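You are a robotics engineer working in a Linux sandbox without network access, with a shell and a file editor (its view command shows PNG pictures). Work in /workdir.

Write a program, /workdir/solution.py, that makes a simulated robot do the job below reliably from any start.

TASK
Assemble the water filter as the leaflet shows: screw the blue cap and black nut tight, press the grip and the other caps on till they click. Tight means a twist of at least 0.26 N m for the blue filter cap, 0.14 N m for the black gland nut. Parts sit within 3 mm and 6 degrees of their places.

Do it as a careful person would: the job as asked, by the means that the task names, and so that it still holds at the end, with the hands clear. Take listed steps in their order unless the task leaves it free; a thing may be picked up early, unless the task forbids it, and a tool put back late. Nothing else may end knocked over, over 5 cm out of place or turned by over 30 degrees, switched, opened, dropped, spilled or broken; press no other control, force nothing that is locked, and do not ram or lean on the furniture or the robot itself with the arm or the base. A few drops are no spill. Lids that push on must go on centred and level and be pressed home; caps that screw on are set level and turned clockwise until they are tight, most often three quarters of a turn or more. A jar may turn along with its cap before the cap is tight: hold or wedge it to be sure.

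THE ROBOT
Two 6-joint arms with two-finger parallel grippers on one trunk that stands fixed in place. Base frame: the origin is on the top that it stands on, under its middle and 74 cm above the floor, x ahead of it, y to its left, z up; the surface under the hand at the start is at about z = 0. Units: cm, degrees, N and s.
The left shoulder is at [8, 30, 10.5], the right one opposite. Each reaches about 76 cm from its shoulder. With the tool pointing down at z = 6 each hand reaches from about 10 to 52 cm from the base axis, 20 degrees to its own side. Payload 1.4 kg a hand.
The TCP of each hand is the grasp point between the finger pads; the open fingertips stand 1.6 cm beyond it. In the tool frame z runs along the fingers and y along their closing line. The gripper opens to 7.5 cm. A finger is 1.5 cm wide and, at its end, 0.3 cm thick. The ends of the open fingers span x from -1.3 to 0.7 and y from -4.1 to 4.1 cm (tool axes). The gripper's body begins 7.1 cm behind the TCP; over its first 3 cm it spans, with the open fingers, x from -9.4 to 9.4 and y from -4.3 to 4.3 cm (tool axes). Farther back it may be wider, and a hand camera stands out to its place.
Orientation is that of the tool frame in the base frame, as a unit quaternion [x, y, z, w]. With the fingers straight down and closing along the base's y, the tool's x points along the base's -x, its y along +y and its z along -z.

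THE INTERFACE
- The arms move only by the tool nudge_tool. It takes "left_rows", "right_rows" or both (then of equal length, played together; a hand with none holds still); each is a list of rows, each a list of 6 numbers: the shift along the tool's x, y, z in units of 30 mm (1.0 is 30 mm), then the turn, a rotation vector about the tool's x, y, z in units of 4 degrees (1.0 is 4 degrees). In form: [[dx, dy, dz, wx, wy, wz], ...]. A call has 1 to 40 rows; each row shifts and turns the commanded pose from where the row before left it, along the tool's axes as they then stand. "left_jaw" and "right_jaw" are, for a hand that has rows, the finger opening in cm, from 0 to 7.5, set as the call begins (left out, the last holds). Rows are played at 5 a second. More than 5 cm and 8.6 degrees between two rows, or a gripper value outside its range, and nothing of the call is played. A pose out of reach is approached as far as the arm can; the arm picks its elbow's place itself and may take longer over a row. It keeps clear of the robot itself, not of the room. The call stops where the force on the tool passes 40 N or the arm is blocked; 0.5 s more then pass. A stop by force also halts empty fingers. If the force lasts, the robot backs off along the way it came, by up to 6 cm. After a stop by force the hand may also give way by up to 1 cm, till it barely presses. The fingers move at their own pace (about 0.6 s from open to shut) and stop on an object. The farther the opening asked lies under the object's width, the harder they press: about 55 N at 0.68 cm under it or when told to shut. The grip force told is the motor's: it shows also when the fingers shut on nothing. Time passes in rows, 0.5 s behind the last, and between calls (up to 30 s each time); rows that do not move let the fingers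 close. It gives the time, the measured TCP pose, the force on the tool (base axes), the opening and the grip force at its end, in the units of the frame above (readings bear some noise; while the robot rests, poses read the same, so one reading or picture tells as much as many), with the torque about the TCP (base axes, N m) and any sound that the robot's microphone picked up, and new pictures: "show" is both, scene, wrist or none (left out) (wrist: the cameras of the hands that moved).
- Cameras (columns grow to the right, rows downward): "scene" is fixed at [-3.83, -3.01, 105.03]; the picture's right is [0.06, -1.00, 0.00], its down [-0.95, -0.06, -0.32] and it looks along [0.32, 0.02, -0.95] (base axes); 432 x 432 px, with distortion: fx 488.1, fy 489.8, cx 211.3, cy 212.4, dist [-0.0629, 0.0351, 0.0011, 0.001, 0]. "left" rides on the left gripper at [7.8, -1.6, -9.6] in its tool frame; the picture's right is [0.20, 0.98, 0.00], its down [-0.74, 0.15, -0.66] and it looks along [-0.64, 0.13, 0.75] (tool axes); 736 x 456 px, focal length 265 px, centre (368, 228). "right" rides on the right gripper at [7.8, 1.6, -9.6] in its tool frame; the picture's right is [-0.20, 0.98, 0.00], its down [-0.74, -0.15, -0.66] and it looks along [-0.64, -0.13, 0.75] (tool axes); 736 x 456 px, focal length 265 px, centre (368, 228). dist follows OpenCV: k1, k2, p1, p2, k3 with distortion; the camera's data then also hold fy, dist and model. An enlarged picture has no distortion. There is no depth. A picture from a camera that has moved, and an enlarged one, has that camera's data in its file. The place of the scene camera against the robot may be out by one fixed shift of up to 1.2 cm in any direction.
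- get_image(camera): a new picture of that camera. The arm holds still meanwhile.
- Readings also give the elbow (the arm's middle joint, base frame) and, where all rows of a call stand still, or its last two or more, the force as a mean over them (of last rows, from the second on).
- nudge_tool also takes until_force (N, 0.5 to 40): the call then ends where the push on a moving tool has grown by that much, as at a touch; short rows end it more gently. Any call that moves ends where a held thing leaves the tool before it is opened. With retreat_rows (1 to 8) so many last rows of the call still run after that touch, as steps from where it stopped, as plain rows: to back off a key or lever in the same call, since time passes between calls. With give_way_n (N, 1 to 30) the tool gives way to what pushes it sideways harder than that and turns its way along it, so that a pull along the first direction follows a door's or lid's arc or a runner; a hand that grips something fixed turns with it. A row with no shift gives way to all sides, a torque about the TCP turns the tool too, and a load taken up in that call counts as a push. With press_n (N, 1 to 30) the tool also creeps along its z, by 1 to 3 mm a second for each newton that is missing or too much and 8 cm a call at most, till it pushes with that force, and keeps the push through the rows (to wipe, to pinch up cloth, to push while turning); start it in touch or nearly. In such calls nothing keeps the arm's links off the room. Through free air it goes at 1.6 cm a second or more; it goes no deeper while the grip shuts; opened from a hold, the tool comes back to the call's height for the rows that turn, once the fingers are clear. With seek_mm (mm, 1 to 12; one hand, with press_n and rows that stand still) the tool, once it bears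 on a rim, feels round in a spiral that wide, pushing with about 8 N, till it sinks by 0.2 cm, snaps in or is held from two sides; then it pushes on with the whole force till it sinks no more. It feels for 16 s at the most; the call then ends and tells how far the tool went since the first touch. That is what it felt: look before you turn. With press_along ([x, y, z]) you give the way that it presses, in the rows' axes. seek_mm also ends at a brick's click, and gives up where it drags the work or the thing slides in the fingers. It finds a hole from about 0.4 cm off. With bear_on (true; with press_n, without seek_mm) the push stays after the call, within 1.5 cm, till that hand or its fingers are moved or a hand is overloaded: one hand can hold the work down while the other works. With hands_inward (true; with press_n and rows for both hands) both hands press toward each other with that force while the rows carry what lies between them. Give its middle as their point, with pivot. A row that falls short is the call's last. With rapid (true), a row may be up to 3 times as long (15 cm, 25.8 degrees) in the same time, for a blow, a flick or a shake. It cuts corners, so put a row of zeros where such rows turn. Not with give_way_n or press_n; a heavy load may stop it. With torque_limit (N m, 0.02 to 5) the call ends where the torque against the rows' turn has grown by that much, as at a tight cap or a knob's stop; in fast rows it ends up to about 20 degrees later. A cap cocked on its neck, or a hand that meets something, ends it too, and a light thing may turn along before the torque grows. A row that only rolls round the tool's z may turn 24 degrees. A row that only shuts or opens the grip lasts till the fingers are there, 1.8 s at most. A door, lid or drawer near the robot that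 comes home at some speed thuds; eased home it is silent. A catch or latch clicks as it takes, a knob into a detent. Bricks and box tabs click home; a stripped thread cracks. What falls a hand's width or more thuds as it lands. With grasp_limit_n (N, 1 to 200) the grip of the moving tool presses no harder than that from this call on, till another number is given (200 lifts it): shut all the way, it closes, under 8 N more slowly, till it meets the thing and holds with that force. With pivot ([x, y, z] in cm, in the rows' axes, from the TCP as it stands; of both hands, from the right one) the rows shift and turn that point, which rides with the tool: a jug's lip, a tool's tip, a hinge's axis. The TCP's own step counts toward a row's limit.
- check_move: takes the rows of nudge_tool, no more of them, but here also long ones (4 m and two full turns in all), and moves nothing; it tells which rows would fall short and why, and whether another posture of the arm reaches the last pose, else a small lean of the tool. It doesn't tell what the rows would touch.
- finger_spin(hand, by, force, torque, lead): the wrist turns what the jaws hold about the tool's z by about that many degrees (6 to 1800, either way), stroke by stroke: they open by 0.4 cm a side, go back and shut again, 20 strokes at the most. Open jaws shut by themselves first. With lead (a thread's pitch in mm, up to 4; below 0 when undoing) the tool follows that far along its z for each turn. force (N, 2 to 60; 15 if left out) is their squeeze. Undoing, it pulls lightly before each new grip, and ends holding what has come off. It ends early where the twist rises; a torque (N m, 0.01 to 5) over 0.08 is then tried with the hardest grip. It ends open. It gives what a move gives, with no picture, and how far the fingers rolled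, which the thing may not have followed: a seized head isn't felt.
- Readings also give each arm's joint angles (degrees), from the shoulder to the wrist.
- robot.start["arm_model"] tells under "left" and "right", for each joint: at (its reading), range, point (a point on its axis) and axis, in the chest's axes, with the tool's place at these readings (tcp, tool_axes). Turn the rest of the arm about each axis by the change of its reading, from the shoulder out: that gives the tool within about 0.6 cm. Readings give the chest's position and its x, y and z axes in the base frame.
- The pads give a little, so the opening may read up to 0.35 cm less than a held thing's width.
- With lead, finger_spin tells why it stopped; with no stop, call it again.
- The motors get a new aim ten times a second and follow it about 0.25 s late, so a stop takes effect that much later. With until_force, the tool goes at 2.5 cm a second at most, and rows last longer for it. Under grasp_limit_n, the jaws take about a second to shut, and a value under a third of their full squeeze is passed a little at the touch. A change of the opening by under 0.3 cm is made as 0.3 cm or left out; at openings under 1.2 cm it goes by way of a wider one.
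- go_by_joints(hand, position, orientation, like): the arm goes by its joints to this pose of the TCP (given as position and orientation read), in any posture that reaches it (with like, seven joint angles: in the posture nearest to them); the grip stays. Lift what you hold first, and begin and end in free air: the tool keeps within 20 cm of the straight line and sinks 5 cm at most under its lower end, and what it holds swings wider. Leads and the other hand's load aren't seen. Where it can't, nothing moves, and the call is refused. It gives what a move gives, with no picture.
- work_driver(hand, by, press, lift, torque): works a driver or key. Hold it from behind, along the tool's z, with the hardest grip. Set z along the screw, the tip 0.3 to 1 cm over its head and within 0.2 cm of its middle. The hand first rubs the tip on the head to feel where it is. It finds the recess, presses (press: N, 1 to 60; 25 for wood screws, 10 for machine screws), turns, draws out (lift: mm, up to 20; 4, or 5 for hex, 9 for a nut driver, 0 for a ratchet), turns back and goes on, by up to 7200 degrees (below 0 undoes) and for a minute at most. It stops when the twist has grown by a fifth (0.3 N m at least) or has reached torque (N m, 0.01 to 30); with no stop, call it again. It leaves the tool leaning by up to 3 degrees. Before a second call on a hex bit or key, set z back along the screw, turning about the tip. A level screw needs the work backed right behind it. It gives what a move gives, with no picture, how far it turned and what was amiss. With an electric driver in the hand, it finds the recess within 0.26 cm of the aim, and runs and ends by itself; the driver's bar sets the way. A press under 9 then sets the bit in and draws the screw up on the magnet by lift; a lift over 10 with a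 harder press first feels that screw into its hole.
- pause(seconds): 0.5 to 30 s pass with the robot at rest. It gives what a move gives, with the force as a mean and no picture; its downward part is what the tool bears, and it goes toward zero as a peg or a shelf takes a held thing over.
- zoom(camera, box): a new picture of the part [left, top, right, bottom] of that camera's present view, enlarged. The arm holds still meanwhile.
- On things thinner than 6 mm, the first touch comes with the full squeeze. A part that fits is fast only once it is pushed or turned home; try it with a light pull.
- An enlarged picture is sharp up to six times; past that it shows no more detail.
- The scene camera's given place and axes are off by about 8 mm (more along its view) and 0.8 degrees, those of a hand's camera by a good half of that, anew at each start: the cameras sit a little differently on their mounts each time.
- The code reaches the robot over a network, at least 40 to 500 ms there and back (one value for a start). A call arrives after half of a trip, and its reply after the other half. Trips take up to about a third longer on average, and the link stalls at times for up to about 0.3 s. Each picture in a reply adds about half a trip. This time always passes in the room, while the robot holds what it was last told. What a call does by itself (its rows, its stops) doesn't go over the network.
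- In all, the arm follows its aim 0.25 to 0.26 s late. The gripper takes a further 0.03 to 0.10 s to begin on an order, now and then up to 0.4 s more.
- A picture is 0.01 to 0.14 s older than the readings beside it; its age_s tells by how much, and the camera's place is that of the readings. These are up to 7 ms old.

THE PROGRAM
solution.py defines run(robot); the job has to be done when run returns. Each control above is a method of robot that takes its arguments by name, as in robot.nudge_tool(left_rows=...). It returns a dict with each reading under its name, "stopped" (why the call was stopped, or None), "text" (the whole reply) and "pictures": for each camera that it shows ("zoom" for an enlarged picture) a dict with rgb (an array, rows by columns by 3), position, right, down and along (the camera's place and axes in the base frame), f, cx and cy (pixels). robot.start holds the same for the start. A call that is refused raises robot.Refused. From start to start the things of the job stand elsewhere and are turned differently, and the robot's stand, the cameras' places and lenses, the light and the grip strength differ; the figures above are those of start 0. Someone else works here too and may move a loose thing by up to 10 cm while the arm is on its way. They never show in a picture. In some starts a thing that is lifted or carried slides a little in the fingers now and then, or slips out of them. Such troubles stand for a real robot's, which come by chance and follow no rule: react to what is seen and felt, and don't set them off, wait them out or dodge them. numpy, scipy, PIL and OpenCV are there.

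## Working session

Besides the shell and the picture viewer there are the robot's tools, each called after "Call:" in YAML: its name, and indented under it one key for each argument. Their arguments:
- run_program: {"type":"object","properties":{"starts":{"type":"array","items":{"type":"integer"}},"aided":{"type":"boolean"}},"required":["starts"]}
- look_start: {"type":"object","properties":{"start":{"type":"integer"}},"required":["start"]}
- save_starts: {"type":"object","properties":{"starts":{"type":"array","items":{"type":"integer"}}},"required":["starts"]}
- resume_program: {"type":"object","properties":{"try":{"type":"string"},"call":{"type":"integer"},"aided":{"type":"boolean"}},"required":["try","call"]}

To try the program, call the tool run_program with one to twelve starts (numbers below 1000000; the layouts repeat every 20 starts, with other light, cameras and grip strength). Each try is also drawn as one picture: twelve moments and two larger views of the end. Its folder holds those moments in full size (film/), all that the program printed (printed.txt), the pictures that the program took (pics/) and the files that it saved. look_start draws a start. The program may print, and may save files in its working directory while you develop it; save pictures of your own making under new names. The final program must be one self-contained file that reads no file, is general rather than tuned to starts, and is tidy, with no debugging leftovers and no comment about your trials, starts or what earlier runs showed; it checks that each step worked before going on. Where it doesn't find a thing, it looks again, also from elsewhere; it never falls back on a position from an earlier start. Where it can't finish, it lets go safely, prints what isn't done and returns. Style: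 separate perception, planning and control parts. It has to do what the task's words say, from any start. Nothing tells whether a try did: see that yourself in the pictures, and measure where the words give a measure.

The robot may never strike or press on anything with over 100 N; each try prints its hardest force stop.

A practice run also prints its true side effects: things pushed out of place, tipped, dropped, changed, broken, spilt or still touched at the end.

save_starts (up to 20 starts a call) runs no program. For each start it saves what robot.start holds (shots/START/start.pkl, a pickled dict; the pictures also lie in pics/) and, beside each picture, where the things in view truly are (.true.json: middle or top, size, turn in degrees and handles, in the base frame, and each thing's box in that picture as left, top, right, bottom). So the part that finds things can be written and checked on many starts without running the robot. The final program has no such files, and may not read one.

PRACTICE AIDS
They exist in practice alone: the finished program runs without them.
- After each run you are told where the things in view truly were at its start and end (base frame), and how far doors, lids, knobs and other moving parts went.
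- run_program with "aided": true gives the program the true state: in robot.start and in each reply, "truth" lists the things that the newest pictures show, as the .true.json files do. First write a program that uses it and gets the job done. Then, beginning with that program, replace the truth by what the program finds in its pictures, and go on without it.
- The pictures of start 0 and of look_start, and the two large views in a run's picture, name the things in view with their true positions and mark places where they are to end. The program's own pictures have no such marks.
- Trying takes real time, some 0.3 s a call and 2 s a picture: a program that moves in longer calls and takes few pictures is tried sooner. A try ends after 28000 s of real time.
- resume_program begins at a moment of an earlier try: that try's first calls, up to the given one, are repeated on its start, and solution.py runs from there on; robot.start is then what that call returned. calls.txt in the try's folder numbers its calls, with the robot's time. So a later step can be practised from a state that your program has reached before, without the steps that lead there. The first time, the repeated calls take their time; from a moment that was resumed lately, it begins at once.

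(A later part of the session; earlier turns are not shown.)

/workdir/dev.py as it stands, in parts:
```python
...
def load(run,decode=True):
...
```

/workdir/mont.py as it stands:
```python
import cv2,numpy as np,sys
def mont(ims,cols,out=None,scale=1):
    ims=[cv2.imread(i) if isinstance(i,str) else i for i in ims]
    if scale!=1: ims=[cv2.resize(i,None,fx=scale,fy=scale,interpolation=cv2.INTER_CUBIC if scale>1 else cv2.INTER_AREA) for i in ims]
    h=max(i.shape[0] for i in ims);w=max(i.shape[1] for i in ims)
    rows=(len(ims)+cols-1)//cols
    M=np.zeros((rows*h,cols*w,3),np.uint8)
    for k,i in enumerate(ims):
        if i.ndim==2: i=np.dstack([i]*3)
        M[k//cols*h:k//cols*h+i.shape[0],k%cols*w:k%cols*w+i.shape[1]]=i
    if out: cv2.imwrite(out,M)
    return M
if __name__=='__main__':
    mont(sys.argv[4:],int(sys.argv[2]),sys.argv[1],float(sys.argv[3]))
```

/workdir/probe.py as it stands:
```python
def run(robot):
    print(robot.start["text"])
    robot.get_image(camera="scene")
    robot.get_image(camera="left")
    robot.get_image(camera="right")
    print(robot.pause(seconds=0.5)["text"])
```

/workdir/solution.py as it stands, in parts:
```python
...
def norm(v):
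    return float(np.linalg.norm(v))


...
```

View /workdir/runs/034_start818/film.png

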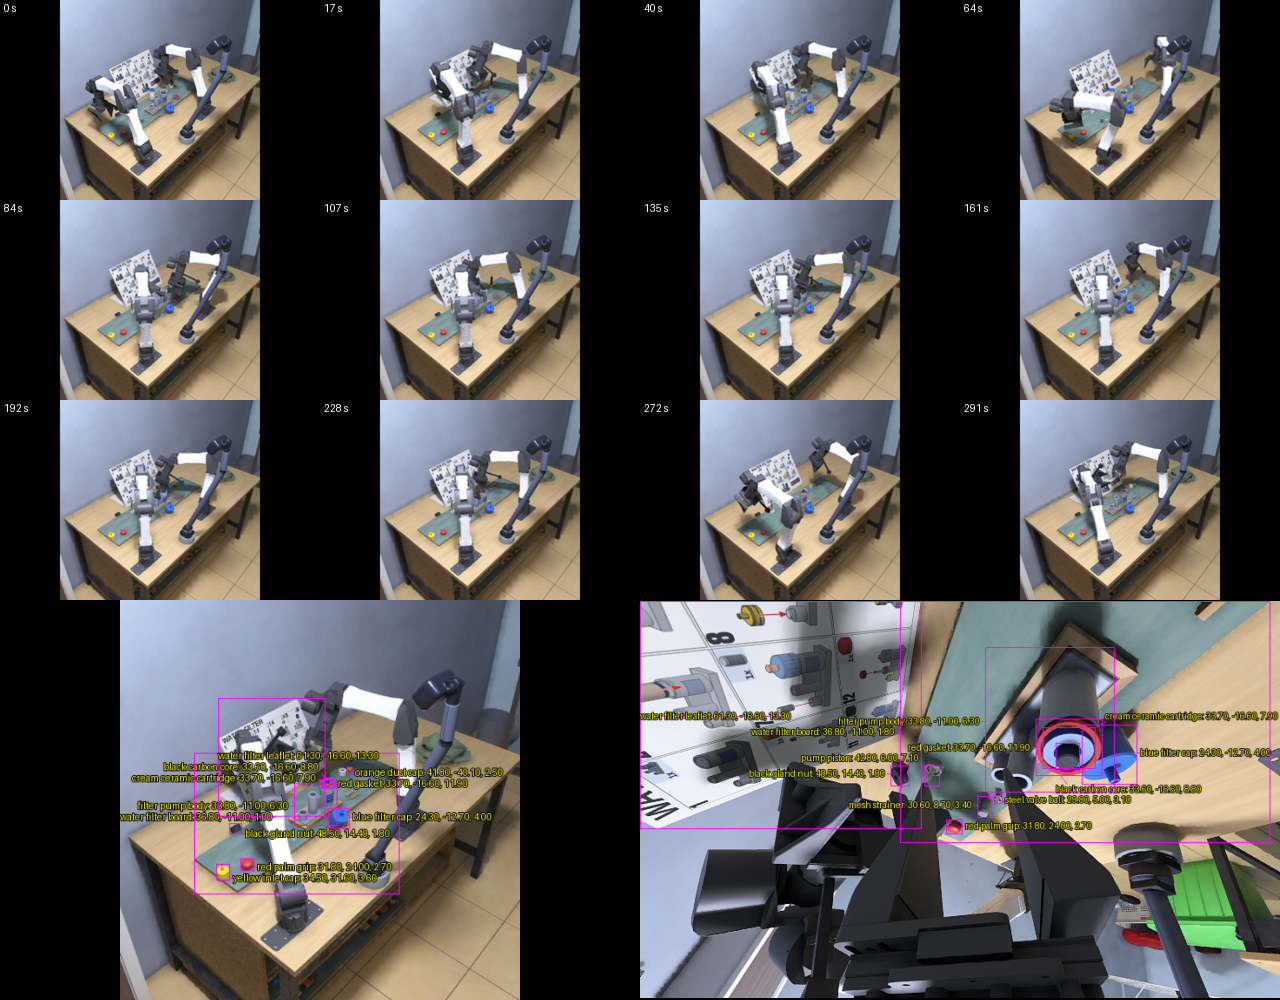

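```bash
cd /workdir && cp probe.py solution.py
```

```text
(no output)
```

Call:
resume_program:
  try: "033_start818"
  call: 141

```text
start 818: the program ran to its end; ended at 289 s after 4 calls; force stops 0; side effects: none; picture: runs/035_start818/film.png
truly, at the start (base frame, cm): cream ceramic cartridge middle [42.7, -14.4, 6.1], turned -8.0 degrees; black carbon core middle [42.8, -37.0, 6.4], turned -90.0 degrees; red gasket middle [30.8, -28.0, 2.6], turned -90.0 degrees; mesh strainer middle [30.6, 8.7, 3.4], turned 97.0 degrees; pump piston middle [42.8, 6.0, 7.1], turned -90.0 degrees; blue filter cap middle [24.3, -12.7, 4.0], turned 33.0 degrees; orange dust cap middle [41.8, -40.1, 2.5], turned 92.0 degrees; yellow inlet cap middle [34.5, 31.6, 3.6], turned -29.0 degrees; black gland nut middle [48.5, 14.4, 1.8], turned -50.0 degrees; red palm grip middle [31.8, 24.0, 2.7], turned -17.0 degrees; filter pump body middle [33.8, -11.0, 6.3], turned -90.0 degrees; water filter board middle [36.8, -11.0, 1.8], turned -90.0 degrees; water filter leaflet middle [61.3, -16.6, 13.3], turned -87.0 degrees
truly, at the end (base frame, cm): cream ceramic cartridge middle [33.7, -16.6, 7.9], turned 21.0 degrees; black carbon core middle [33.6, -16.6, 8.8], turned -50.0 degrees; red gasket middle [33.7, -16.6, 11.9], turned -95.0 degrees; mesh strainer middle [30.6, 8.7, 3.4], turned 97.0 degrees; steel valve ball middle [29.8, 5.0, 3.1], turned -90.0 degrees; pump piston middle [42.8, 6.0, 7.1], turned -90.0 degrees; blue filter cap middle [24.3, -12.7, 4.0], turned 33.0 degrees; orange dust cap middle [41.8, -40.1, 2.5], turned 92.0 degrees; yellow inlet cap middle [34.5, 31.6, 3.6], turned -29.0 degrees; black gland nut middle [48.5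, 14.4, 1.8], turned -50.0 degrees; red palm grip middle [31.8, 24.0, 2.7], turned -18.0 degrees; filter pump body middle [33.8, -11.0, 6.3], turned -90.0 degrees; water filter board middle [36.8, -11.0, 1.8], turned -90.0 degrees; water filter leaflet middle [61.3, -16.6, 13.3], turned -87.0 degrees
time: 284.7
left_position: [43.67, -10.41, 22.11]
left_orientation: [-0.335, 0.774, -0.419, -0.336]
left_force: [0.0, 0.4, 1.3]
left_torque: [0.05, -0.03, -0.04]
left_finger_gap: 7.51
left_finger_force: 0.0
left_joint angles: [29.4, 50.7, 0.0, 41.8, 60.0, 28.5, 92.8]
left_elbow: [25.51, 19.01, 27.2]
right_position: [41.06, -16.69, 21.89]
right_orientation: [0.887, -0.422, 0.009, -0.189]
right_force: [-1.2, -0.7, -0.1]
right_torque: [0.0, -0.02, -0.05]
right_finger_gap: 1.12
right_finger_force: 0.0
right_joint angles: [20.9, 7.4, 0.0, 77.1, 78.7, 75.9, -106.2]
right_elbow: [11.0, -28.09, 36.71]
left joints allow a turn about the tool's z of: [20.0, -20.0]
chest position: [0.0, 0.0, 10.51]
chest axes: [[1.0, 0.0, 0.0], [0.0, 1.0, 0.0], [0.0, 0.0, 1.0]]
time: 288.4
left_position: [43.66, -10.41, 22.0]
left_orientation: [-0.336, 0.774, -0.418, -0.337]
left_force: [1.0, 0.3, 1.4]
left_mean force: [2.01, -0.63, 0.88]
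left_torque: [0.04, -0.02, 0.02]
left_finger_gap: 7.51
left_finger_force: 0.0
left_joint angles: [29.4, 50.6, 0.0, 42.1, 59.9, 28.5, 92.9]
left_elbow: [25.51, 18.98, 27.31]
right_position: [41.06, -16.68, 21.88]
right_orientation: [0.887, -0.422, 0.009, -0.189]
right_force: [-1.8, -1.2, -1.1]
right_mean force: [-0.64, -0.73, -0.27]
right_torque: [-0.01, 0.01, -0.05]
right_finger_gap: 1.12
right_finger_force: 0.0
right_joint angles: [20.9, 7.4, 0.0, 77.1, 78.7, 75.9, -106.2]
right_elbow: [11.0, -28.09, 36.71]
chest position: [0.0, 0.0, 10.51]
chest axes: [[1.0, 0.0, 0.0], [0.0, 1.0, 0.0], [0.0, 0.0, 1.0]]
```

```bash
cd /workdir && cp bak/final_033.py solution.py && grep -n "ARMS_APART" solution.py | head; python mont.py m_818h.png 2 1 runs/035_start818/pics/*_left.png runs/035_start818/pics/*_right.png runs/035_start818/pics/*_scene.png
```

```text
1313:ARMS_APART = 1.5
1487:    room, neighbour = np.full(len(ways), 9.0), arm.other.balls(PARKED[-1:])[0, :UPPER_ARM] + (0, 0, 0, ARMS_APART)
1765:        return arm.other.balls(arm.other.q[None])[0] + (0, 0, 0, ARMS_APART)
```

View /workdir/m_818h.png

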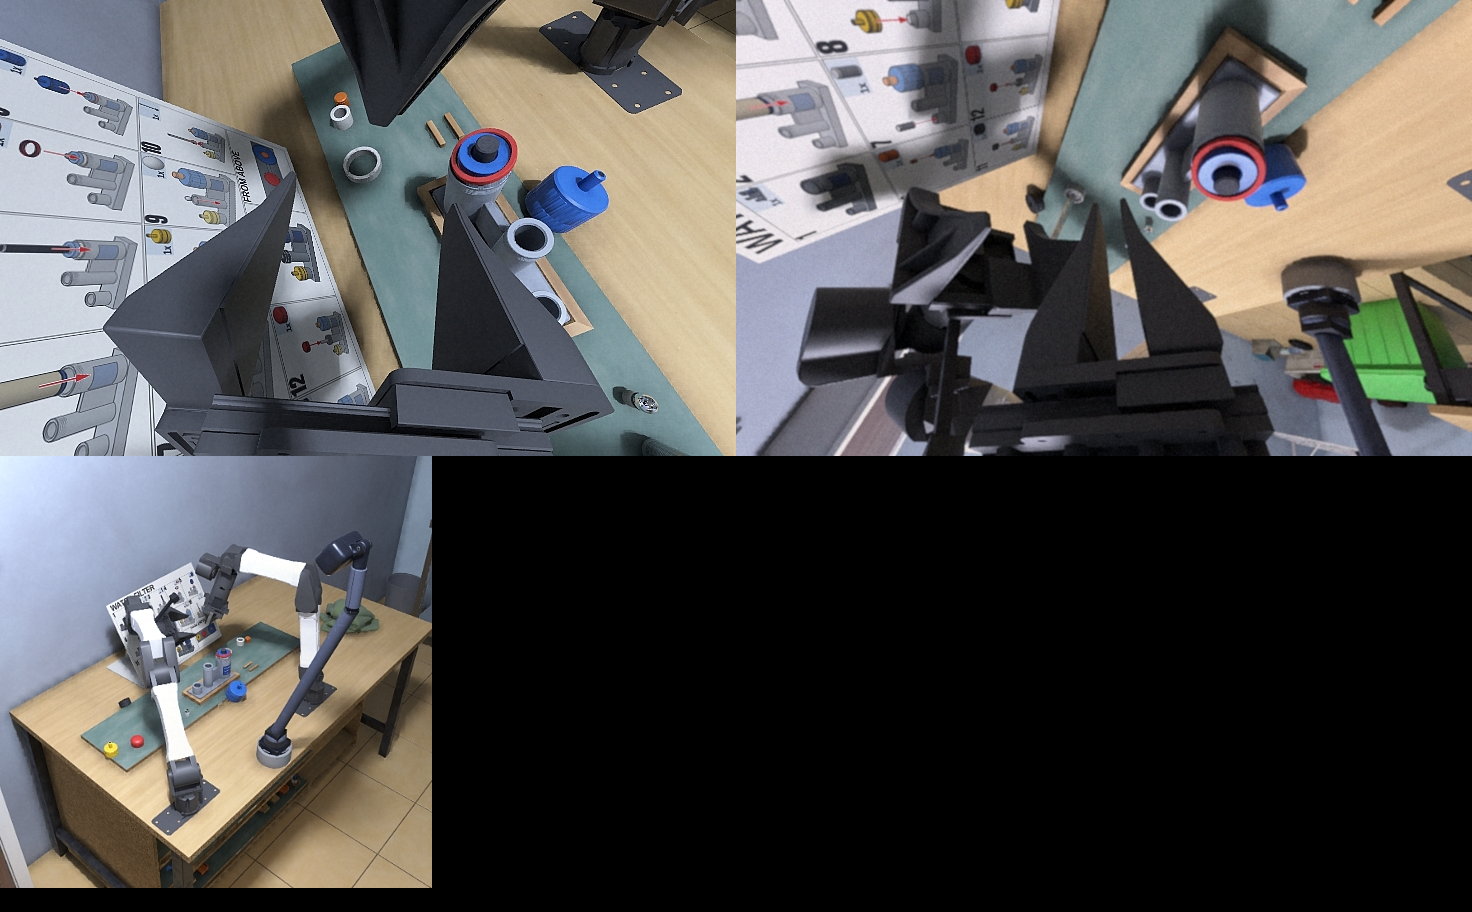

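```bash
cd /workdir && cmp solution.py runs/033_start802/solution.py && echo identical; grep -nEi "(#|\"\"\").*(\bstarts?\b|trial|earlier run|\bruns?\b|tuned|debug|practice|truth)" solution.py; grep -n "print(" solution.py; awk 'length>135' solution.py | wc -l; grep -hiE "twist" runs/032_start700/dbg.txt | tail -4 | cut -c1-220
```

```text
identical
1027:    """Whether the part lies flat, or would run into one of the things if it fell a little farther."""
2289:                print(f"{part.name}: {trouble}")
2425:        print(trouble)
2428:    print("Not done: " + ", ".join(undone) if undone else "The water filter is assembled.")
0
```

Call:
run_program:
  starts: [820,821,825,827,830,836,837,839,842,846,853,858]

```text
start 820: the program ran to its end; ended at 859 s after 532 calls; force stops 0; side effects: none; picture: runs/036_start820/film.png
truly, at the start (base frame, cm): cream ceramic cartridge middle [49.4, -0.1, 4.6], turned -33.0 degrees; black carbon core middle [42.8, -32.0, 6.4], turned -90.0 degrees; red gasket middle [30.8, -23.0, 2.6], turned -90.0 degrees; mesh strainer middle [22.3, 26.1, 1.9], turned 99.0 degrees; steel valve ball middle [29.8, 10.0, 3.1], turned -90.0 degrees; pump piston middle [42.8, 11.0, 7.1], turned -90.0 degrees; blue filter cap middle [22.6, -22.1, 3.1], turned -160.0 degrees; orange dust cap middle [52.7, -30.5, 1.0], turned 100.0 degrees; yellow inlet cap middle [40.1, 34.0, 3.6], turned -39.0 degrees; black gland nut middle [50.8, 31.3, 0.9], turned -83.0 degrees; red palm grip middle [48.6, 20.2, 2.0], turned -18.0 degrees; filter pump body middle [33.8, -6.0, 6.3], turned -90.0 degrees; water filter board middle [36.8, -6.0, 1.8], turned -90.0 degrees; water filter leaflet middle [63.6, -6.2, 13.3],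 turned -89.0 degrees
truly, at the end (base frame, cm): pump piston middle [33.9, -4.2, 10.4], turned 126.0 degrees; blue filter cap middle [33.8, -11.6, 13.1], turned -100.0 degrees; orange dust cap middle [33.8, -11.6, 15.7], turned 65.0 degrees; yellow inlet cap middle [33.8, 1.0, 7.4], turned -48.0 degrees; black gland nut middle [33.8, -4.2, 10.9], turned -112.0 degrees; red palm grip middle [33.9, -4.2, 16.0], turned -92.0 degrees; filter pump body middle [33.8, -6.0, 6.3], turned -90.0 degrees; water filter board middle [36.8, -6.0, 1.8], turned -90.0 degrees; water filter leaflet middle [63.6, -6.2, 13.3], turned -89.0 degrees
orange cap: the orange cap isn't seen where it was
The water filter is assembled.

start 821: the program ran to its end; ended at 1087 s after 527 calls; force stops 0; side effects: none; picture: runs/036_start821/film.png
truly, at the start (base frame, cm): cream ceramic cartridge middle [38.4, -14.5, 6.1], turned -30.0 degrees; black carbon core middle [42.8, -27.0, 6.4], turned -90.0 degrees; red gasket middle [30.8, -18.0, 2.6], turned -90.0 degrees; mesh strainer middle [23.0, 13.2, 1.9], turned 7.0 degrees; pump piston middle [42.8, 16.0, 7.1], turned -90.0 degrees; blue filter cap middle [20.8, -18.7, 3.1], turned 159.0 degrees; orange dust cap middle [46.8, -32.9, 2.5], turned 134.0 degrees; yellow inlet cap middle [28.6, 35.2, 3.6], turned 121.0 degrees; black gland nut middle [27.0, 27.8, 2.4], turned 47.0 degrees; red palm grip middle [46.2, 23.9, 2.7], turned -68.0 degrees; filter pump body middle [33.8, -1.0, 6.3], turned -90.0 degrees; water filter leaflet middle [60.6, -7.3, 13.3], turned -87.0 degrees; water filter board middle [36.8, -1.0, 1.8], turned -90.0 degrees; green hiking shorts middle [22.9, -69.3, 3.3], its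 own corners (two of the hem, then the upper outer ends) [[18.1, -68.3, 0.1], [18.7, -80.0, 0.1], [29.6, -81.4, 0.5], [32.2, -66.5, 0.3]], the middle of its top edge [25.0, -76.9, 0.1], 19% lying open
truly, at the end (base frame, cm): pump piston middle [33.8, 0.8, 10.4], turned 132.0 degrees; blue filter cap middle [33.8, -6.6, 13.1], turned 71.0 degrees; orange dust cap middle [33.8, -6.6, 15.7], turned 150.0 degrees; yellow inlet cap middle [33.9, 6.0, 7.4], turned 120.0 degrees; black gland nut middle [33.8, 0.8, 10.9], turned 81.0 degrees; red palm grip middle [33.8, 0.8, 16.0], turned -78.0 degrees; filter pump body middle [33.8, -1.0, 6.3], turned -90.0 degrees; water filter board middle [36.8, -1.0, 1.8], turned -90.0 degrees; water filter leaflet middle [60.6, -7.3, 13.3], turned -87.0 degrees
The water filter is assembled.

start 825: the program ran to its end; ended at 854 s after 543 calls; force stops 0; side effects: none; picture: runs/036_start825/film.png
truly, at the start (base frame, cm): cream ceramic cartridge middle [46.4, -7.2, 6.1], turned 119.0 degrees; black carbon core middle [42.8, -42.0, 6.4], turned -90.0 degrees; red gasket middle [30.8, -33.0, 2.6], turned -90.0 degrees; mesh strainer middle [29.7, -3.4, 3.4], turned -162.0 degrees; steel valve ball middle [29.8, 0.0, 3.1], turned -90.0 degrees; pump piston middle [42.8, 1.0, 7.1], turned -90.0 degrees; blue filter cap middle [22.4, -22.2, 3.1], turned 30.0 degrees; orange dust cap middle [32.2, -57.2, 2.5], turned -136.0 degrees; yellow inlet cap middle [22.7, 1.7, 2.1], turned -17.0 degrees; black gland nut middle [46.4, 24.6, 2.4], turned -7.0 degrees; red palm grip middle [52.4, 10.4, 1.2], turned 160.0 degrees; filter pump body middle [33.8, -16.0, 6.3], turned -90.0 degrees; water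 filter board middle [36.8, -16.0, 1.8], turned -90.0 degrees; water filter leaflet middle [63.9, -15.8, 13.3], turned -93.0 degrees
truly, at the end (base frame, cm): pump piston middle [33.8, -14.2, 10.4], turned -180.0 degrees; blue filter cap middle [33.8, -21.6, 13.1], turned 40.0 degrees; orange dust cap middle [33.8, -21.6, 15.7], turned -66.0 degrees; yellow inlet cap middle [33.8, -9.0, 7.4], turned -108.0 degrees; black gland nut middle [33.8, -14.2, 10.9], turned -37.0 degrees; red palm grip middle [33.8, -14.2, 16.0], turned 161.0 degrees; filter pump body middle [33.8, -16.0, 6.3], turned -90.0 degrees; water filter board middle [36.8, -16.0, 1.8], turned -90.0 degrees; water filter leaflet middle [63.9, -15.8, 13.3], turned -93.0 degrees
The water filter is assembled.

start 827: the program ran to its end; ended at 990 s after 618 calls; force stops 0; side effects: none; picture: runs/036_start827/film.png
truly, at the start (base frame, cm): cream ceramic cartridge middle [42.5, 0.6, 6.1], turned 24.0 degrees; black carbon core middle [42.8, -27.0, 6.4], turned -90.0 degrees; red gasket middle [30.8, -18.0, 2.6], turned -90.0 degrees; mesh strainer middle [38.8, 42.2, 3.4], turned -23.0 degrees; steel valve ball middle [29.8, 15.0, 3.1], turned -90.0 degrees; pump piston middle [42.8, 16.0, 7.1], turned -90.0 degrees; blue filter cap middle [20.5, -21.8, 3.1], turned -9.0 degrees; orange dust cap middle [48.3, -29.2, 1.0], turned 178.0 degrees; yellow inlet cap middle [53.6, 34.6, 1.6], turned -85.0 degrees; black gland nut middle [31.8, 37.6, 2.4], turned 30.0 degrees; red palm grip middle [45.2, 41.4, 2.7], turned 136.0 degrees; filter pump body middle [33.8, -1.0, 6.3], turned -90.0 degrees; water filter board middle [36.8, -1.0, 1.8], turned -90.0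 degrees; water filter leaflet middle [58.5, 1.5, 13.3], turned -90.0 degrees; green hiking shorts middle [22.9, -69.3, 3.3], its own corners (two of the hem, then the upper outer ends) [[18.1, -68.3, 0.1], [18.7, -80.0, 0.1], [29.6, -81.4, 0.5], [32.2, -66.5, 0.3]], the middle of its top edge [25.0, -76.9, 0.1], 19% lying open
truly, at the end (base frame, cm): pump piston middle [33.8, 0.7, 10.4], turned 138.0 degrees; blue filter cap middle [33.8, -6.6, 13.1], turned -102.0 degrees; orange dust cap middle [33.8, -6.6, 15.7], turned 178.0 degrees; yellow inlet cap middle [33.9, 6.0, 7.4], turned -168.0 degrees; black gland nut middle [33.8, 0.8, 10.9], turned 30.0 degrees; red palm grip middle [33.8, 0.7, 16.0], turned 57.0 degrees; filter pump body middle [33.8, -1.0, 6.3], turned -90.0 degrees; water filter board middle [36.8, -1.0, 1.8], turned -90.0 degrees; water filter leaflet middle [58.5, 1.5, 13.3], turned -90.0 degrees
gasket: the gasket doesn't sit in its place
gasket: the gasket doesn't sit in its place
The water filter is assembled.

start 830: the program ran to its end; ended at 1040 s after 568 calls; force stops 0; side effects: none; picture: runs/036_start830/film.png
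truly, at the start (base frame, cm): cream ceramic cartridge middle [40.6, -10.3, 6.1], turned 2.0 degrees; black carbon core middle [37.8, -37.0, 6.4], turned -90.0 degrees; red gasket middle [25.8, -28.0, 2.6], turned -90.0 degrees; mesh strainer middle [29.3, 13.3, 3.4], turned -90.0 degrees; steel valve ball middle [24.8, 5.0, 3.1], turned -90.0 degrees; pump piston middle [37.8, 6.0, 7.1], turned -90.0 degrees; blue filter cap middle [18.5, -36.6, 3.8], turned -167.0 degrees; orange dust cap middle [47.3, -41.0, 1.0], turned -70.0 degrees; yellow inlet cap middle [22.3, 18.9, 3.6], turned -86.0 degrees; black gland nut middle [39.6, 32.2, 2.4], turned 68.0 degrees; red palm grip middle [41.4, 11.8, 2.7], turned -108.0 degrees; filter pump body middle [28.8, -11.0, 6.3], turned -90.0 degrees; water filter board middle [31.8, -11.0, 1.8], turned -90.0 degrees; water filter leaflet middle [55.7, -9.8, 13.3], turned -91.0 degrees
truly, at the end (base frame, cm): pump piston middle [28.9, -9.1, 10.4], turned -144.0 degrees; blue filter cap middle [28.8, -16.5, 13.1], turned -176.0 degrees; orange dust cap middle [28.8, -16.5, 15.7], turned 88.0 degrees; yellow inlet cap middle [28.9, -3.9, 7.4], turned -66.0 degrees; black gland nut middle [28.9, -9.1, 10.9], turned -73.0 degrees; red palm grip middle [28.9, -9.1, 16.0], turned -138.0 degrees; filter pump body middle [28.9, -10.9, 6.3], turned -90.0 degrees; water filter board middle [31.8, -11.0, 1.8], turned -90.0 degrees; water filter leaflet middle [55.7, -9.8, 13.3], turned -91.0 degrees
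truly, parts that move: door lever turns from 0 (shut) to 40 (open) degrees: -0 at the start, -0 to -0 on the way, -0 at the end
valve ball: the right arm finds no way
The water filter is assembled.

start 836: the program ran to its end; ended at 953 s after 527 calls; force stops 0; side effects: none; picture: runs/036_start836/film.png
truly, at the start (base frame, cm): cream ceramic cartridge middle [38.4, -26.6, 6.1], turned 177.0 degrees; black carbon core middle [42.8, -37.0, 6.4], turned -90.0 degrees; red gasket middle [30.8, -28.0, 2.6], turned -90.0 degrees; mesh strainer middle [41.2, 29.3, 3.4], turned 41.0 degrees; steel valve ball middle [29.8, 5.0, 3.1], turned -90.0 degrees; pump piston middle [42.8, 6.0, 7.1], turned -90.0 degrees; blue filter cap middle [27.8, -36.2, 4.6], turned -90.0 degrees; orange dust cap middle [29.7, -51.3, 2.5], turned 57.0 degrees; yellow inlet cap middle [49.3, 12.0, 2.1], turned -162.0 degrees; black gland nut middle [24.8, 5.3, 1.7], turned 17.0 degrees; red palm grip middle [25.1, 23.7, 2.0], turned -154.0 degrees; filter pump body middle [33.8, -11.0, 6.3], turned -90.0 degrees; water filter board middle [36.8, -11.0, 1.8], turned -90.0 degrees; water filter leaflet middle [63.0, -14.0, 13.3], turned -87.0 degrees
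truly, at the end (base frame, cm): pump piston middle [33.8, -9.2, 10.4], turned 101.0 degrees; blue filter cap middle [33.8, -16.5, 13.1], turned -93.0 degrees; orange dust cap middle [33.8, -16.5, 15.7], turned 146.0 degrees; yellow inlet cap middle [33.8, -3.9, 7.4], turned 128.0 degrees; black gland nut middle [33.8, -9.1, 10.9], turned -90.0 degrees; red palm grip middle [33.8, -9.2, 16.0], turned 63.0 degrees; filter pump body middle [33.8, -10.9, 6.3], turned -90.0 degrees; water filter board middle [36.8, -11.0, 1.8], turned -90.0 degrees; water filter leaflet middle [63.0, -14.0, 13.3], turned -87.0 degrees
truly, parts that move: door lever turns from 0 (shut) to 40 (open) degrees: -0 at the start, -0 to -0 on the way, -0 at the end
gasket: the gasket doesn't sit in its place
gasket: the gasket doesn't sit in its place
The water filter is assembled.

start 837: the program ran to its end; ended at 823 s after 497 calls; force stops 0; side effects: none; picture: runs/036_start837/film.png
truly, at the start (base frame, cm): cream ceramic cartridge middle [50.7, -16.2, 4.6], turned -132.0 degrees; black carbon core middle [42.8, -37.0, 6.4], turned -90.0 degrees; red gasket middle [30.8, -28.0, 2.6], turned -90.0 degrees; mesh strainer middle [50.7, 25.6, 1.9], turned -11.0 degrees; pump piston middle [42.8, 6.0, 7.1], turned -90.0 degrees; blue filter cap middle [24.4, -39.5, 4.0], turned 86.0 degrees; orange dust cap middle [25.0, -45.6, 1.0], turned 14.0 degrees; yellow inlet cap middle [22.0, 11.5, 2.1], turned 54.0 degrees; black gland nut middle [32.3, 20.7, 2.4], turned 108.0 degrees; red palm grip middle [43.7, 32.3, 2.7], turned 25.0 degrees; green hiking shorts middle [22.9, -79.3, 3.3], its own corners (two of the hem, then the upper outer ends) [[18.1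, -78.3, 0.1], [18.7, -90.0, 0.1], [29.6, -91.4, 0.5], [32.2, -76.5, 0.3]], the middle of its top edge [25.0, -86.9, 0.1], 19% lying open; filter pump body middle [33.8, -11.0, 6.3], turned -90.0 degrees; water filter board middle [36.8, -11.0, 1.8], turned -90.0 degrees
truly, at the end (base frame, cm): pump piston middle [33.9, -9.3, 10.4], turned -139.0 degrees; blue filter cap middle [33.8, -16.7, 13.1], turned 27.0 degrees; orange dust cap middle [33.8, -16.7, 15.7], turned 23.0 degrees; yellow inlet cap middle [33.8, -4.1, 7.4], turned 123.0 degrees; black gland nut middle [33.8, -9.3, 10.9], turned -21.0 degrees; red palm grip middle [33.9, -9.3, 16.0], turned -105.0 degrees; filter pump body middle [33.8, -11.1, 6.3], turned -90.0 degrees; water filter board middle [36.8, -11.0, 1.8], turned -90.0 degrees; water filter leaflet middle [61.5, -16.6, 13.3], turned -89.0 degrees
blue cap: the blue cap isn't seen where it was
The water filter is assembled.

start 839: the program ran to its end; ended at 858 s after 538 calls; force stops 0; side effects: none; picture: runs/036_start839/film.png
truly, at the start (base frame, cm): cream ceramic cartridge middle [50.0, 9.5, 4.6], turned 81.0 degrees; black carbon core middle [42.8, -27.0, 6.4], turned -90.0 degrees; red gasket middle [30.8, -18.0, 2.6], turned -90.0 degrees; mesh strainer middle [39.5, 32.5, 3.4], turned -112.0 degrees; steel valve ball middle [29.8, 15.0, 3.1], turned -90.0 degrees; pump piston middle [42.8, 16.0, 7.1], turned -90.0 degrees; blue filter cap middle [24.3, -26.2, 4.0], turned 62.0 degrees; orange dust cap middle [30.8, -37.1, 2.5], turned -175.0 degrees; yellow inlet cap middle [31.4, 19.7, 3.6], turned -164.0 degrees; black gland nut middle [51.9, 27.3, 0.9], turned 151.0 degrees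; red palm grip middle [39.8, 22.3, 2.7], turned -38.0 degrees; filter pump body middle [33.8, -1.0, 6.3], turned -90.0 degrees; water filter board middle [36.8, -1.0, 1.8], turned -90.0 degrees; water filter leaflet middle [64.6, -5.1, 13.3], turned -92.0 degrees; green hiking shorts middle [22.9, -69.3, 3.3], its own corners (two of the hem, then the upper outer ends) [[18.1, -68.3, 0.1], [18.7, -80.0, 0.1], [29.6, -81.4, 0.5], [32.2, -66.5, 0.3]], the middle of its top edge [25.0, -76.9, 0.1], 19% lying open
truly, at the end (base frame, cm): pump piston middle [33.8, 0.8, 10.4], turned -158.0 degrees; blue filter cap middle [33.8, -6.6, 13.1], turned 165.0 degrees; orange dust cap middle [33.8, -6.6, 15.7], turned 174.0 degrees; yellow inlet cap middle [33.9, 6.0, 7.4], turned -154.0 degrees; black gland nut middle [33.8, 0.8, 10.9], turned 131.0 degrees; red palm grip middle [33.8, 0.9, 16.0], turned -109.0 degrees; filter pump body middle [33.8, -1.0, 6.3], turned -90.0 degrees; water filter board middle [36.8, -1.0, 1.8], turned -90.0 degrees; water filter leaflet middle [64.6, -5.1, 13.3], turned -92.0 degrees
gasket: the gasket doesn't sit in its place
gasket: the gasket doesn't sit in its place
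The water filter is assembled.

start 842: the program ran to its end; ended at 900 s after 544 calls; force stops 0; side effects: none; picture: runs/036_start842/film.png
truly, at the start (base frame, cm): cream ceramic cartridge middle [50.5, -14.2, 4.6], turned -153.0 degrees; black carbon core middle [42.8, -37.0, 6.4], turned -90.0 degrees; red gasket middle [30.8, -28.0, 2.6], turned -90.0 degrees; mesh strainer middle [45.0, 21.2, 3.4], turned -116.0 degrees; steel valve ball middle [29.8, 5.0, 3.1], turned -90.0 degrees; pump piston middle [42.8, 6.0, 7.1], turned -90.0 degrees; blue filter cap middle [29.5, -40.8, 4.6], turned 5.0 degrees; orange dust cap middle [23.5, -43.7, 1.0], turned -153.0 degrees; yellow inlet cap middle [37.0, 28.8, 3.6], turned 96.0 degrees; black gland nut middle [21.7, 1.5, 0.9], turned 70.0 degrees; red palm grip middle [24.6, 23.1, 1.9], turned 33.0 degrees; green hiking shorts middle [22.9, -79.3, 3.3], its own corners (two of the hem, then the upper outer ends) [[18.1, -78.3, 0.1], [18.7, -90.0, 0.1], [29.6, -91.4, 0.5], [32.2, -76.5, 0.3]], the middle of its top edge [25.0, -86.9, 0.1], 19% lying open; filter pump body middle [33.8, -11.0, 6.3], turned -90.0 degrees; water filter board middle [36.8, -11.0, 1.8], turned -90.0 degrees
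truly, at the end (base frame, cm): pump piston middle [33.8, -9.2, 10.4], turned 136.0 degrees; blue filter cap middle [33.8, -16.6, 13.1], turned -3.0 degrees; orange dust cap middle [33.8, -16.6, 15.7], turned -174.0 degrees; yellow inlet cap middle [33.8, -4.0, 7.4], turned 105.0 degrees; black gland nut middle [33.8, -9.2, 10.9], turned -15.0 degrees; red palm grip middle [33.8, -9.2, 16.0], turned -81.0 degrees; filter pump body middle [33.8, -11.0, 6.3], turned -90.0 degrees; water filter board middle [36.8, -11.0, 1.8], turned -90.0 degrees; water filter leaflet middle [64.3, -11.0, 13.3], turned -90.0 degrees
truly, parts that move: door lever turns from 0 (shut) to 40 (open) degrees: -0 at the start, -0 to -0 on the way, -0 at the end
The water filter is assembled.

start 846: the program ran to its end; ended at 1013 s after 568 calls; force stops 0; side effects: none; picture: runs/036_start846/film.png
truly, at the start (base frame, cm): cream ceramic cartridge middle [50.2, -6.5, 4.6], turned 47.0 degrees; black carbon core middle [42.8, -37.0, 6.4], turned -90.0 degrees; red gasket middle [30.8, -28.0, 2.6], turned -90.0 degrees; mesh strainer middle [30.5, 30.4, 3.4], turned -125.0 degrees; pump piston middle [42.8, 6.0, 7.1], turned -90.0 degrees; blue filter cap middle [21.2, -22.2, 3.1], turned 114.0 degrees; orange dust cap middle [48.4, -44.6, 1.0], turned 77.0 degrees; yellow inlet cap middle [51.8, 17.7, 2.1], turned 53.0 degrees; black gland nut middle [24.9, 2.4, 1.7], turned -170.0 degrees; red palm grip middle [41.5, 28.9, 2.7], turned 138.0 degrees; filter pump body middle [33.8, -11.0, 6.3], turned -90.0 degrees; water filter board middle [36.8, -11.0, 1.8], turned -90.0 degrees; water filter leaflet middle [64.3, -11.0, 13.3], turned -90.0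 degrees
truly, at the end (base frame, cm): pump piston middle [33.7, -9.2, 10.4], turned 137.0 degrees; blue filter cap middle [33.8, -16.7, 13.1], turned -29.0 degrees; orange dust cap middle [33.8, -16.7, 15.7], turned 147.0 degrees; yellow inlet cap middle [33.8, -4.0, 7.4], turned -36.0 degrees; black gland nut middle [33.8, -9.2, 10.9], turned 39.0 degrees; red palm grip middle [33.7, -9.2, 16.0], turned 18.0 degrees; filter pump body middle [33.8, -11.0, 6.3], turned -90.0 degrees; water filter board middle [36.8, -11.0, 1.8], turned -90.0 degrees; water filter leaflet middle [64.3, -11.0, 13.3], turned -90.0 degrees
gasket: the gasket doesn't sit in its place
gasket: the gasket doesn't sit in its place
The water filter is assembled.

start 853: the program ran to its end; ended at 932 s after 565 calls; force stops 0; side effects: none; picture: runs/036_start853/film.png
truly, at the start (base frame, cm): cream ceramic cartridge middle [38.4, -19.1, 6.1], turned -17.0 degrees; black carbon core middle [42.8, -27.0, 6.4], turned -90.0 degrees; red gasket middle [30.7, -18.0, 2.6], turned -90.0 degrees; mesh strainer middle [22.4, 36.3, 1.9], turned -23.0 degrees; pump piston middle [42.8, 16.0, 7.1], turned -90.0 degrees; blue filter cap middle [20.2, -8.7, 3.1], turned -140.0 degrees; orange dust cap middle [40.8, -32.7, 2.5], turned 16.0 degrees; yellow inlet cap middle [39.3, 40.2, 3.6], turned 161.0 degrees; black gland nut middle [33.1, 26.9, 2.4], turned 78.0 degrees; red palm grip middle [52.4, 31.4, 1.2], turned -77.0 degrees; filter pump body middle [33.8, -1.0, 6.3], turned -90.0 degrees; water filter board middle [36.8, -1.0, 1.8], turned -90.0 degrees; water filter leaflet middle [62.2, -3.4, 13.3], turned -90.0 degrees; green hiking shorts middle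 [22.9, -69.3, 3.3], its own corners (two of the hem, then the upper outer ends) [[18.1, -68.3, 0.1], [18.7, -80.0, 0.1], [29.6, -81.4, 0.5], [32.2, -66.5, 0.3]], the middle of its top edge [25.0, -76.9, 0.1], 19% lying open
truly, at the end (base frame, cm): pump piston middle [33.8, 0.8, 10.4], turned 168.0 degrees; blue filter cap middle [33.8, -6.6, 13.1], turned -109.0 degrees; orange dust cap middle [33.8, -6.6, 15.7], turned 96.0 degrees; yellow inlet cap middle [33.9, 6.0, 7.4], turned -19.0 degrees; black gland nut middle [33.8, 0.8, 10.9], turned 93.0 degrees; red palm grip middle [33.8, 0.8, 16.0], turned -177.0 degrees; filter pump body middle [33.8, -1.0, 6.3], turned -90.0 degrees; water filter board middle [36.8, -1.0, 1.8], turned -90.0 degrees; water filter leaflet middle [62.2, -3.4, 13.3], turned -90.0 degrees
gasket: the gasket doesn't sit in its place
gasket: the gasket doesn't sit in its place
blue cap: the blue cap isn't seen where it was
The water filter is assembled.

start 858: the program ran to its end; ended at 869 s after 552 calls; force stops 0; side effects: none; picture: runs/036_start858/film.png
truly, at the start (base frame, cm): cream ceramic cartridge middle [42.7, -14.4, 6.1], turned -8.0 degrees; black carbon core middle [42.8, -37.0, 6.4], turned -90.0 degrees; red gasket middle [30.8, -28.0, 2.6], turned -90.0 degrees; pump piston middle [42.8, 6.0, 7.1], turned -90.0 degrees; blue filter cap middle [24.3, -12.7, 4.0], turned 33.0 degrees; orange dust cap middle [41.8, -40.1, 2.5], turned 92.0 degrees; yellow inlet cap middle [34.5, 31.6, 3.6], turned -29.0 degrees; black gland nut middle [48.5, 14.4, 1.8], turned -50.0 degrees; red palm grip middle [31.8, 24.0, 2.7], turned -17.0 degrees; filter pump body middle [33.8, -11.0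, 6.3], turned -90.0 degrees; water filter board middle [36.8, -11.0, 1.8], turned -90.0 degrees; water filter leaflet middle [61.3, -16.6, 13.3], turned -87.0 degrees
truly, at the end (base frame, cm): pump piston middle [33.8, -9.2, 10.4], turned 149.0 degrees; blue filter cap middle [33.8, -16.6, 13.1], turned -130.0 degrees; orange dust cap middle [33.8, -16.6, 15.7], turned 23.0 degrees; yellow inlet cap middle [33.8, -4.0, 7.4], turned -170.0 degrees; black gland nut middle [33.8, -9.2, 10.9], turned -123.0 degrees; red palm grip middle [33.8, -9.1, 16.0], turned -18.0 degrees; filter pump body middle [33.8, -11.0, 6.3], turned -90.0 degrees; water filter board middle [36.8, -11.0, 1.8], turned -90.0 degrees; water filter leaflet middle [61.3, -16.6, 13.3], turned -87.0 degrees
strainer: the strainer isn't seen where it was
The water filter is assembled.
```

```bash
cd /workdir && cat runs/036_start830/pics/$(ls runs/036_start830/pics | grep zoom.json | head -1) | head -c 600; echo; python - <<'E'
import glob, os, json, cv2, numpy as np
from mont import mont
pump={802:(33.8,-9.1),803:(33.8,.8),804:(33.8,-9.2),806:(33.8,-9.2),808:(28.8,-14.2),809:(33.8,.8),811:(33.8,-4.2),812:(33.8,.8),813:(33.8,.8),814:(28.8,-4.2),815:(33.8,-9.3),818:(33.9,-9.3),
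820:(33.8,-4.2),821:(33.8,.8),825:(33.8,-14.2),827:(33.8,.8),830:(28.9,-9.1),836:(33.8,-9.1),837:(33.8,-9.3),839:(33.8,.8),842:(33.8,-9.2),846:(33.8,-9.2),853:(33.8,.8),858:(33.8,-9.2)}
def num(f): return int(os.path.basename(f).split('_')[0])
def lab(f,s,size=(290,180)):
    im=cv2.resize(cv2.imread(f),size,interpolation=cv2.INTER_AREA)
    cv2.putText(im,f"{s} {num(f)}",(4,16),0,0.55,(0,255,255),1); return im
out=[]
for s,(x,y) in pump.items():
    d=glob.glob(f'runs/03[36]_start{s}')[0]
    best=[]
    for f in sorted(glob.glob(d+'/pics/*_zoom.json'),key=num):
        j=json.load(open(f)); p=np.array(j['position']); 
        if p[2]>20 and np.hypot(p[0]-x,p[1]-y)<3.2 and j['f']>900 and j['along'][2]<-0.97: best.append(f[:-5]+'.png')
    print(s,[num(b) for b in best])
    out.append(lab(best[-1],s) if best else np.zeros((180,290,3),np.uint8))
mont(out,6,'m_balls.png')
E
```

```text
{"position": [29.1, 28.2, 26.76], "right": [-0.2, 0.9779, -0.0602], "down": [0.5294, 0.1596, 0.8333], "along": [0.8246, 0.1348, -0.5496], "f": 714.3, "cx": 396.3, "cy": 218.6, "age_s": 0.024}
802 []
803 []
804 []
806 []
808 []
809 []
811 []
812 []
813 []
814 []
815 []
818 []
820 []
821 []
825 []
827 []
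830 []
836 []
837 []
839 []
842 []
846 []
853 []
858 []
```

View /workdir/runs/036_start830/film.png

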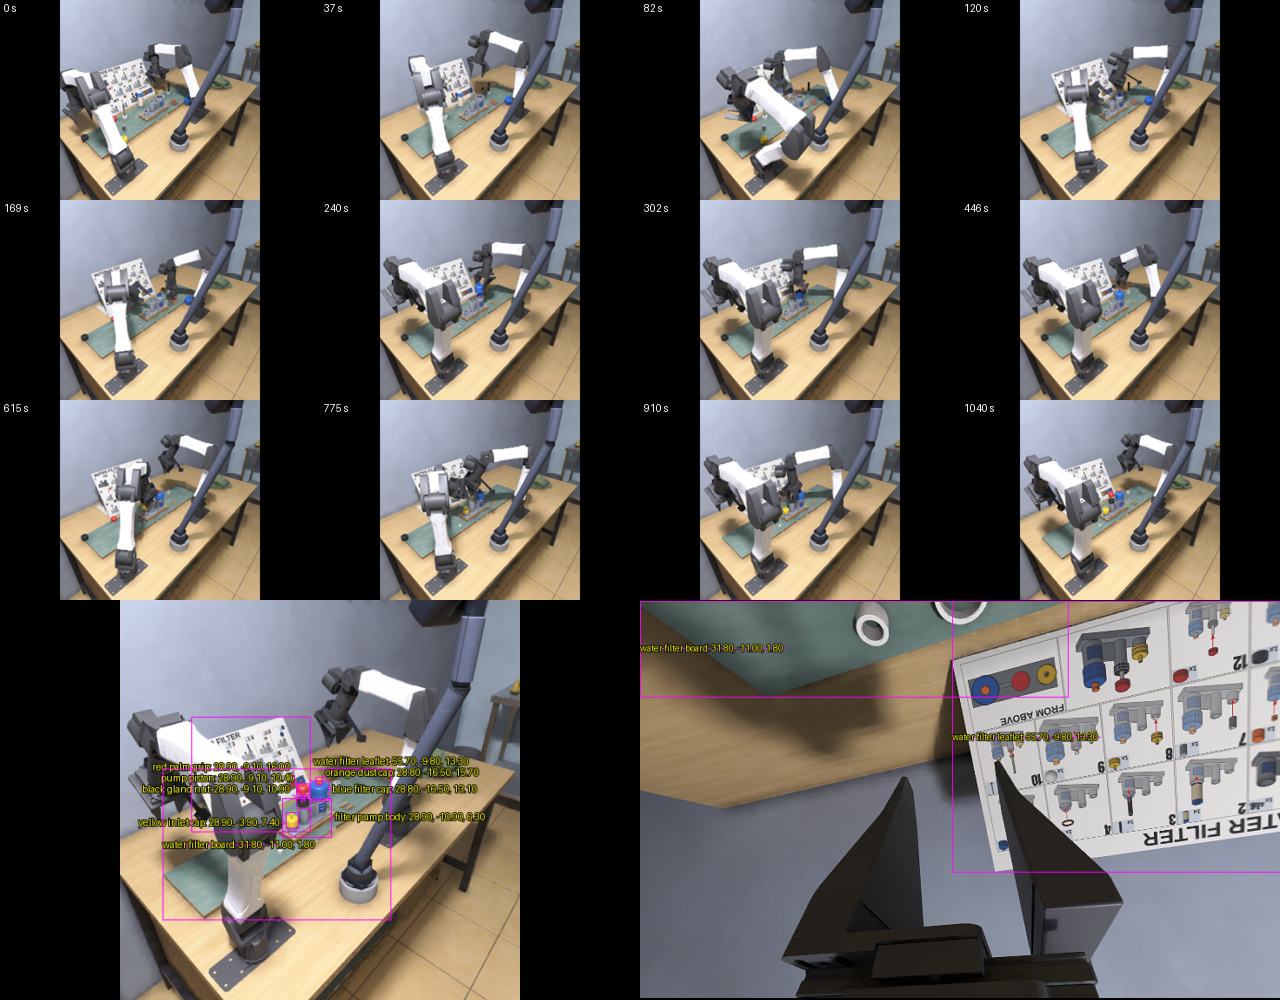

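```bash
cd /workdir && python - <<'E'
import glob, os, json, cv2, numpy as np
from mont import mont
pump={802:(33.8,-9.1),803:(33.8,.8),804:(33.8,-9.2),806:(33.8,-9.2),808:(28.8,-14.2),809:(33.8,.8),811:(33.8,-4.2),812:(33.8,.8),813:(33.8,.8),814:(28.8,-4.2),815:(33.8,-9.3),818:(33.9,-9.3),
820:(33.8,-4.2),821:(33.8,.8),825:(33.8,-14.2),827:(33.8,.8),830:(28.9,-9.1),836:(33.8,-9.1),837:(33.8,-9.3),839:(33.8,.8),842:(33.8,-9.2),846:(33.8,-9.2),853:(33.8,.8),858:(33.8,-9.2)}
def num(f): return int(os.path.basename(f).split('_')[0])
def lab(f,s,size=(290,180)):
    im=cv2.resize(cv2.imread(f),size,interpolation=cv2.INTER_AREA)
    cv2.putText(im,f"{s} {num(f)}",(4,16),0,0.55,(0,255,255),1); return im
balls=[];gask=[];strain=[]
for s,(x,y) in pump.items():
    d=glob.glob(f'runs/03[36]_start{s}')[0]
    zs=[]
    for f in sorted(glob.glob(d+'/pics/*_zoom.json'),key=num):
        j=json.load(open(f)); p=np.array(j['position'])
        r=np.array(j['along'])+np.array(j['right'])*(368-j['cx'])/j['f']+np.array(j['down'])*(228-j['cy'])/j['f']; r/=np.linalg.norm(r)
        zs.append((f[:-5]+'.png',p,r))
    c=[(r[2],f) for f,p,r in zs if p[2]>19 and np.hypot(p[0]-x,p[1]-y)<3.5 and r[2]<-0.98]
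    balls.append(lab(min(c)[1],s) if c else np.zeros((180,290,3),np.uint8))
    def aims(t,tol): return [f for f,p,r in zs if np.linalg.norm(np.cross(np.array(t)-p,r))<tol]
    def count(f,lo,hi):
        h=cv2.cvtColor(cv2.imread(f),cv2.COLOR_BGR2HSV); return (((h[...,0]-lo)%180<=(hi-lo)%180)&(h[...,1]>130)&(h[...,2]>50)).mean()
    g=[f for f in aims((x,y-7.4,11.5),3) if num(f)<330 and count(f,174,6)>0.012]
    # the last view of the ring before the cap covers it
    g=[f for f in g if count(f,100,120)<0.13] or g
    gask.append(lab(g[-1],s))
    t=[f for f in aims((x,y+5.2,6),2.5) if 150<num(f)<480]
    t=[f for f in t if count(f,20,32)<0.02]
    strain.append(lab(t[-1],s) if t else np.zeros((180,290,3),np.uint8))
mont(balls,6,'m_balls.png'); mont(gask,6,'m_gask.png'); mont(strain,6,'m_strain.png')
E
cmp solution.py runs/036_start858/solution.py && echo identical
```

```text
identical
```

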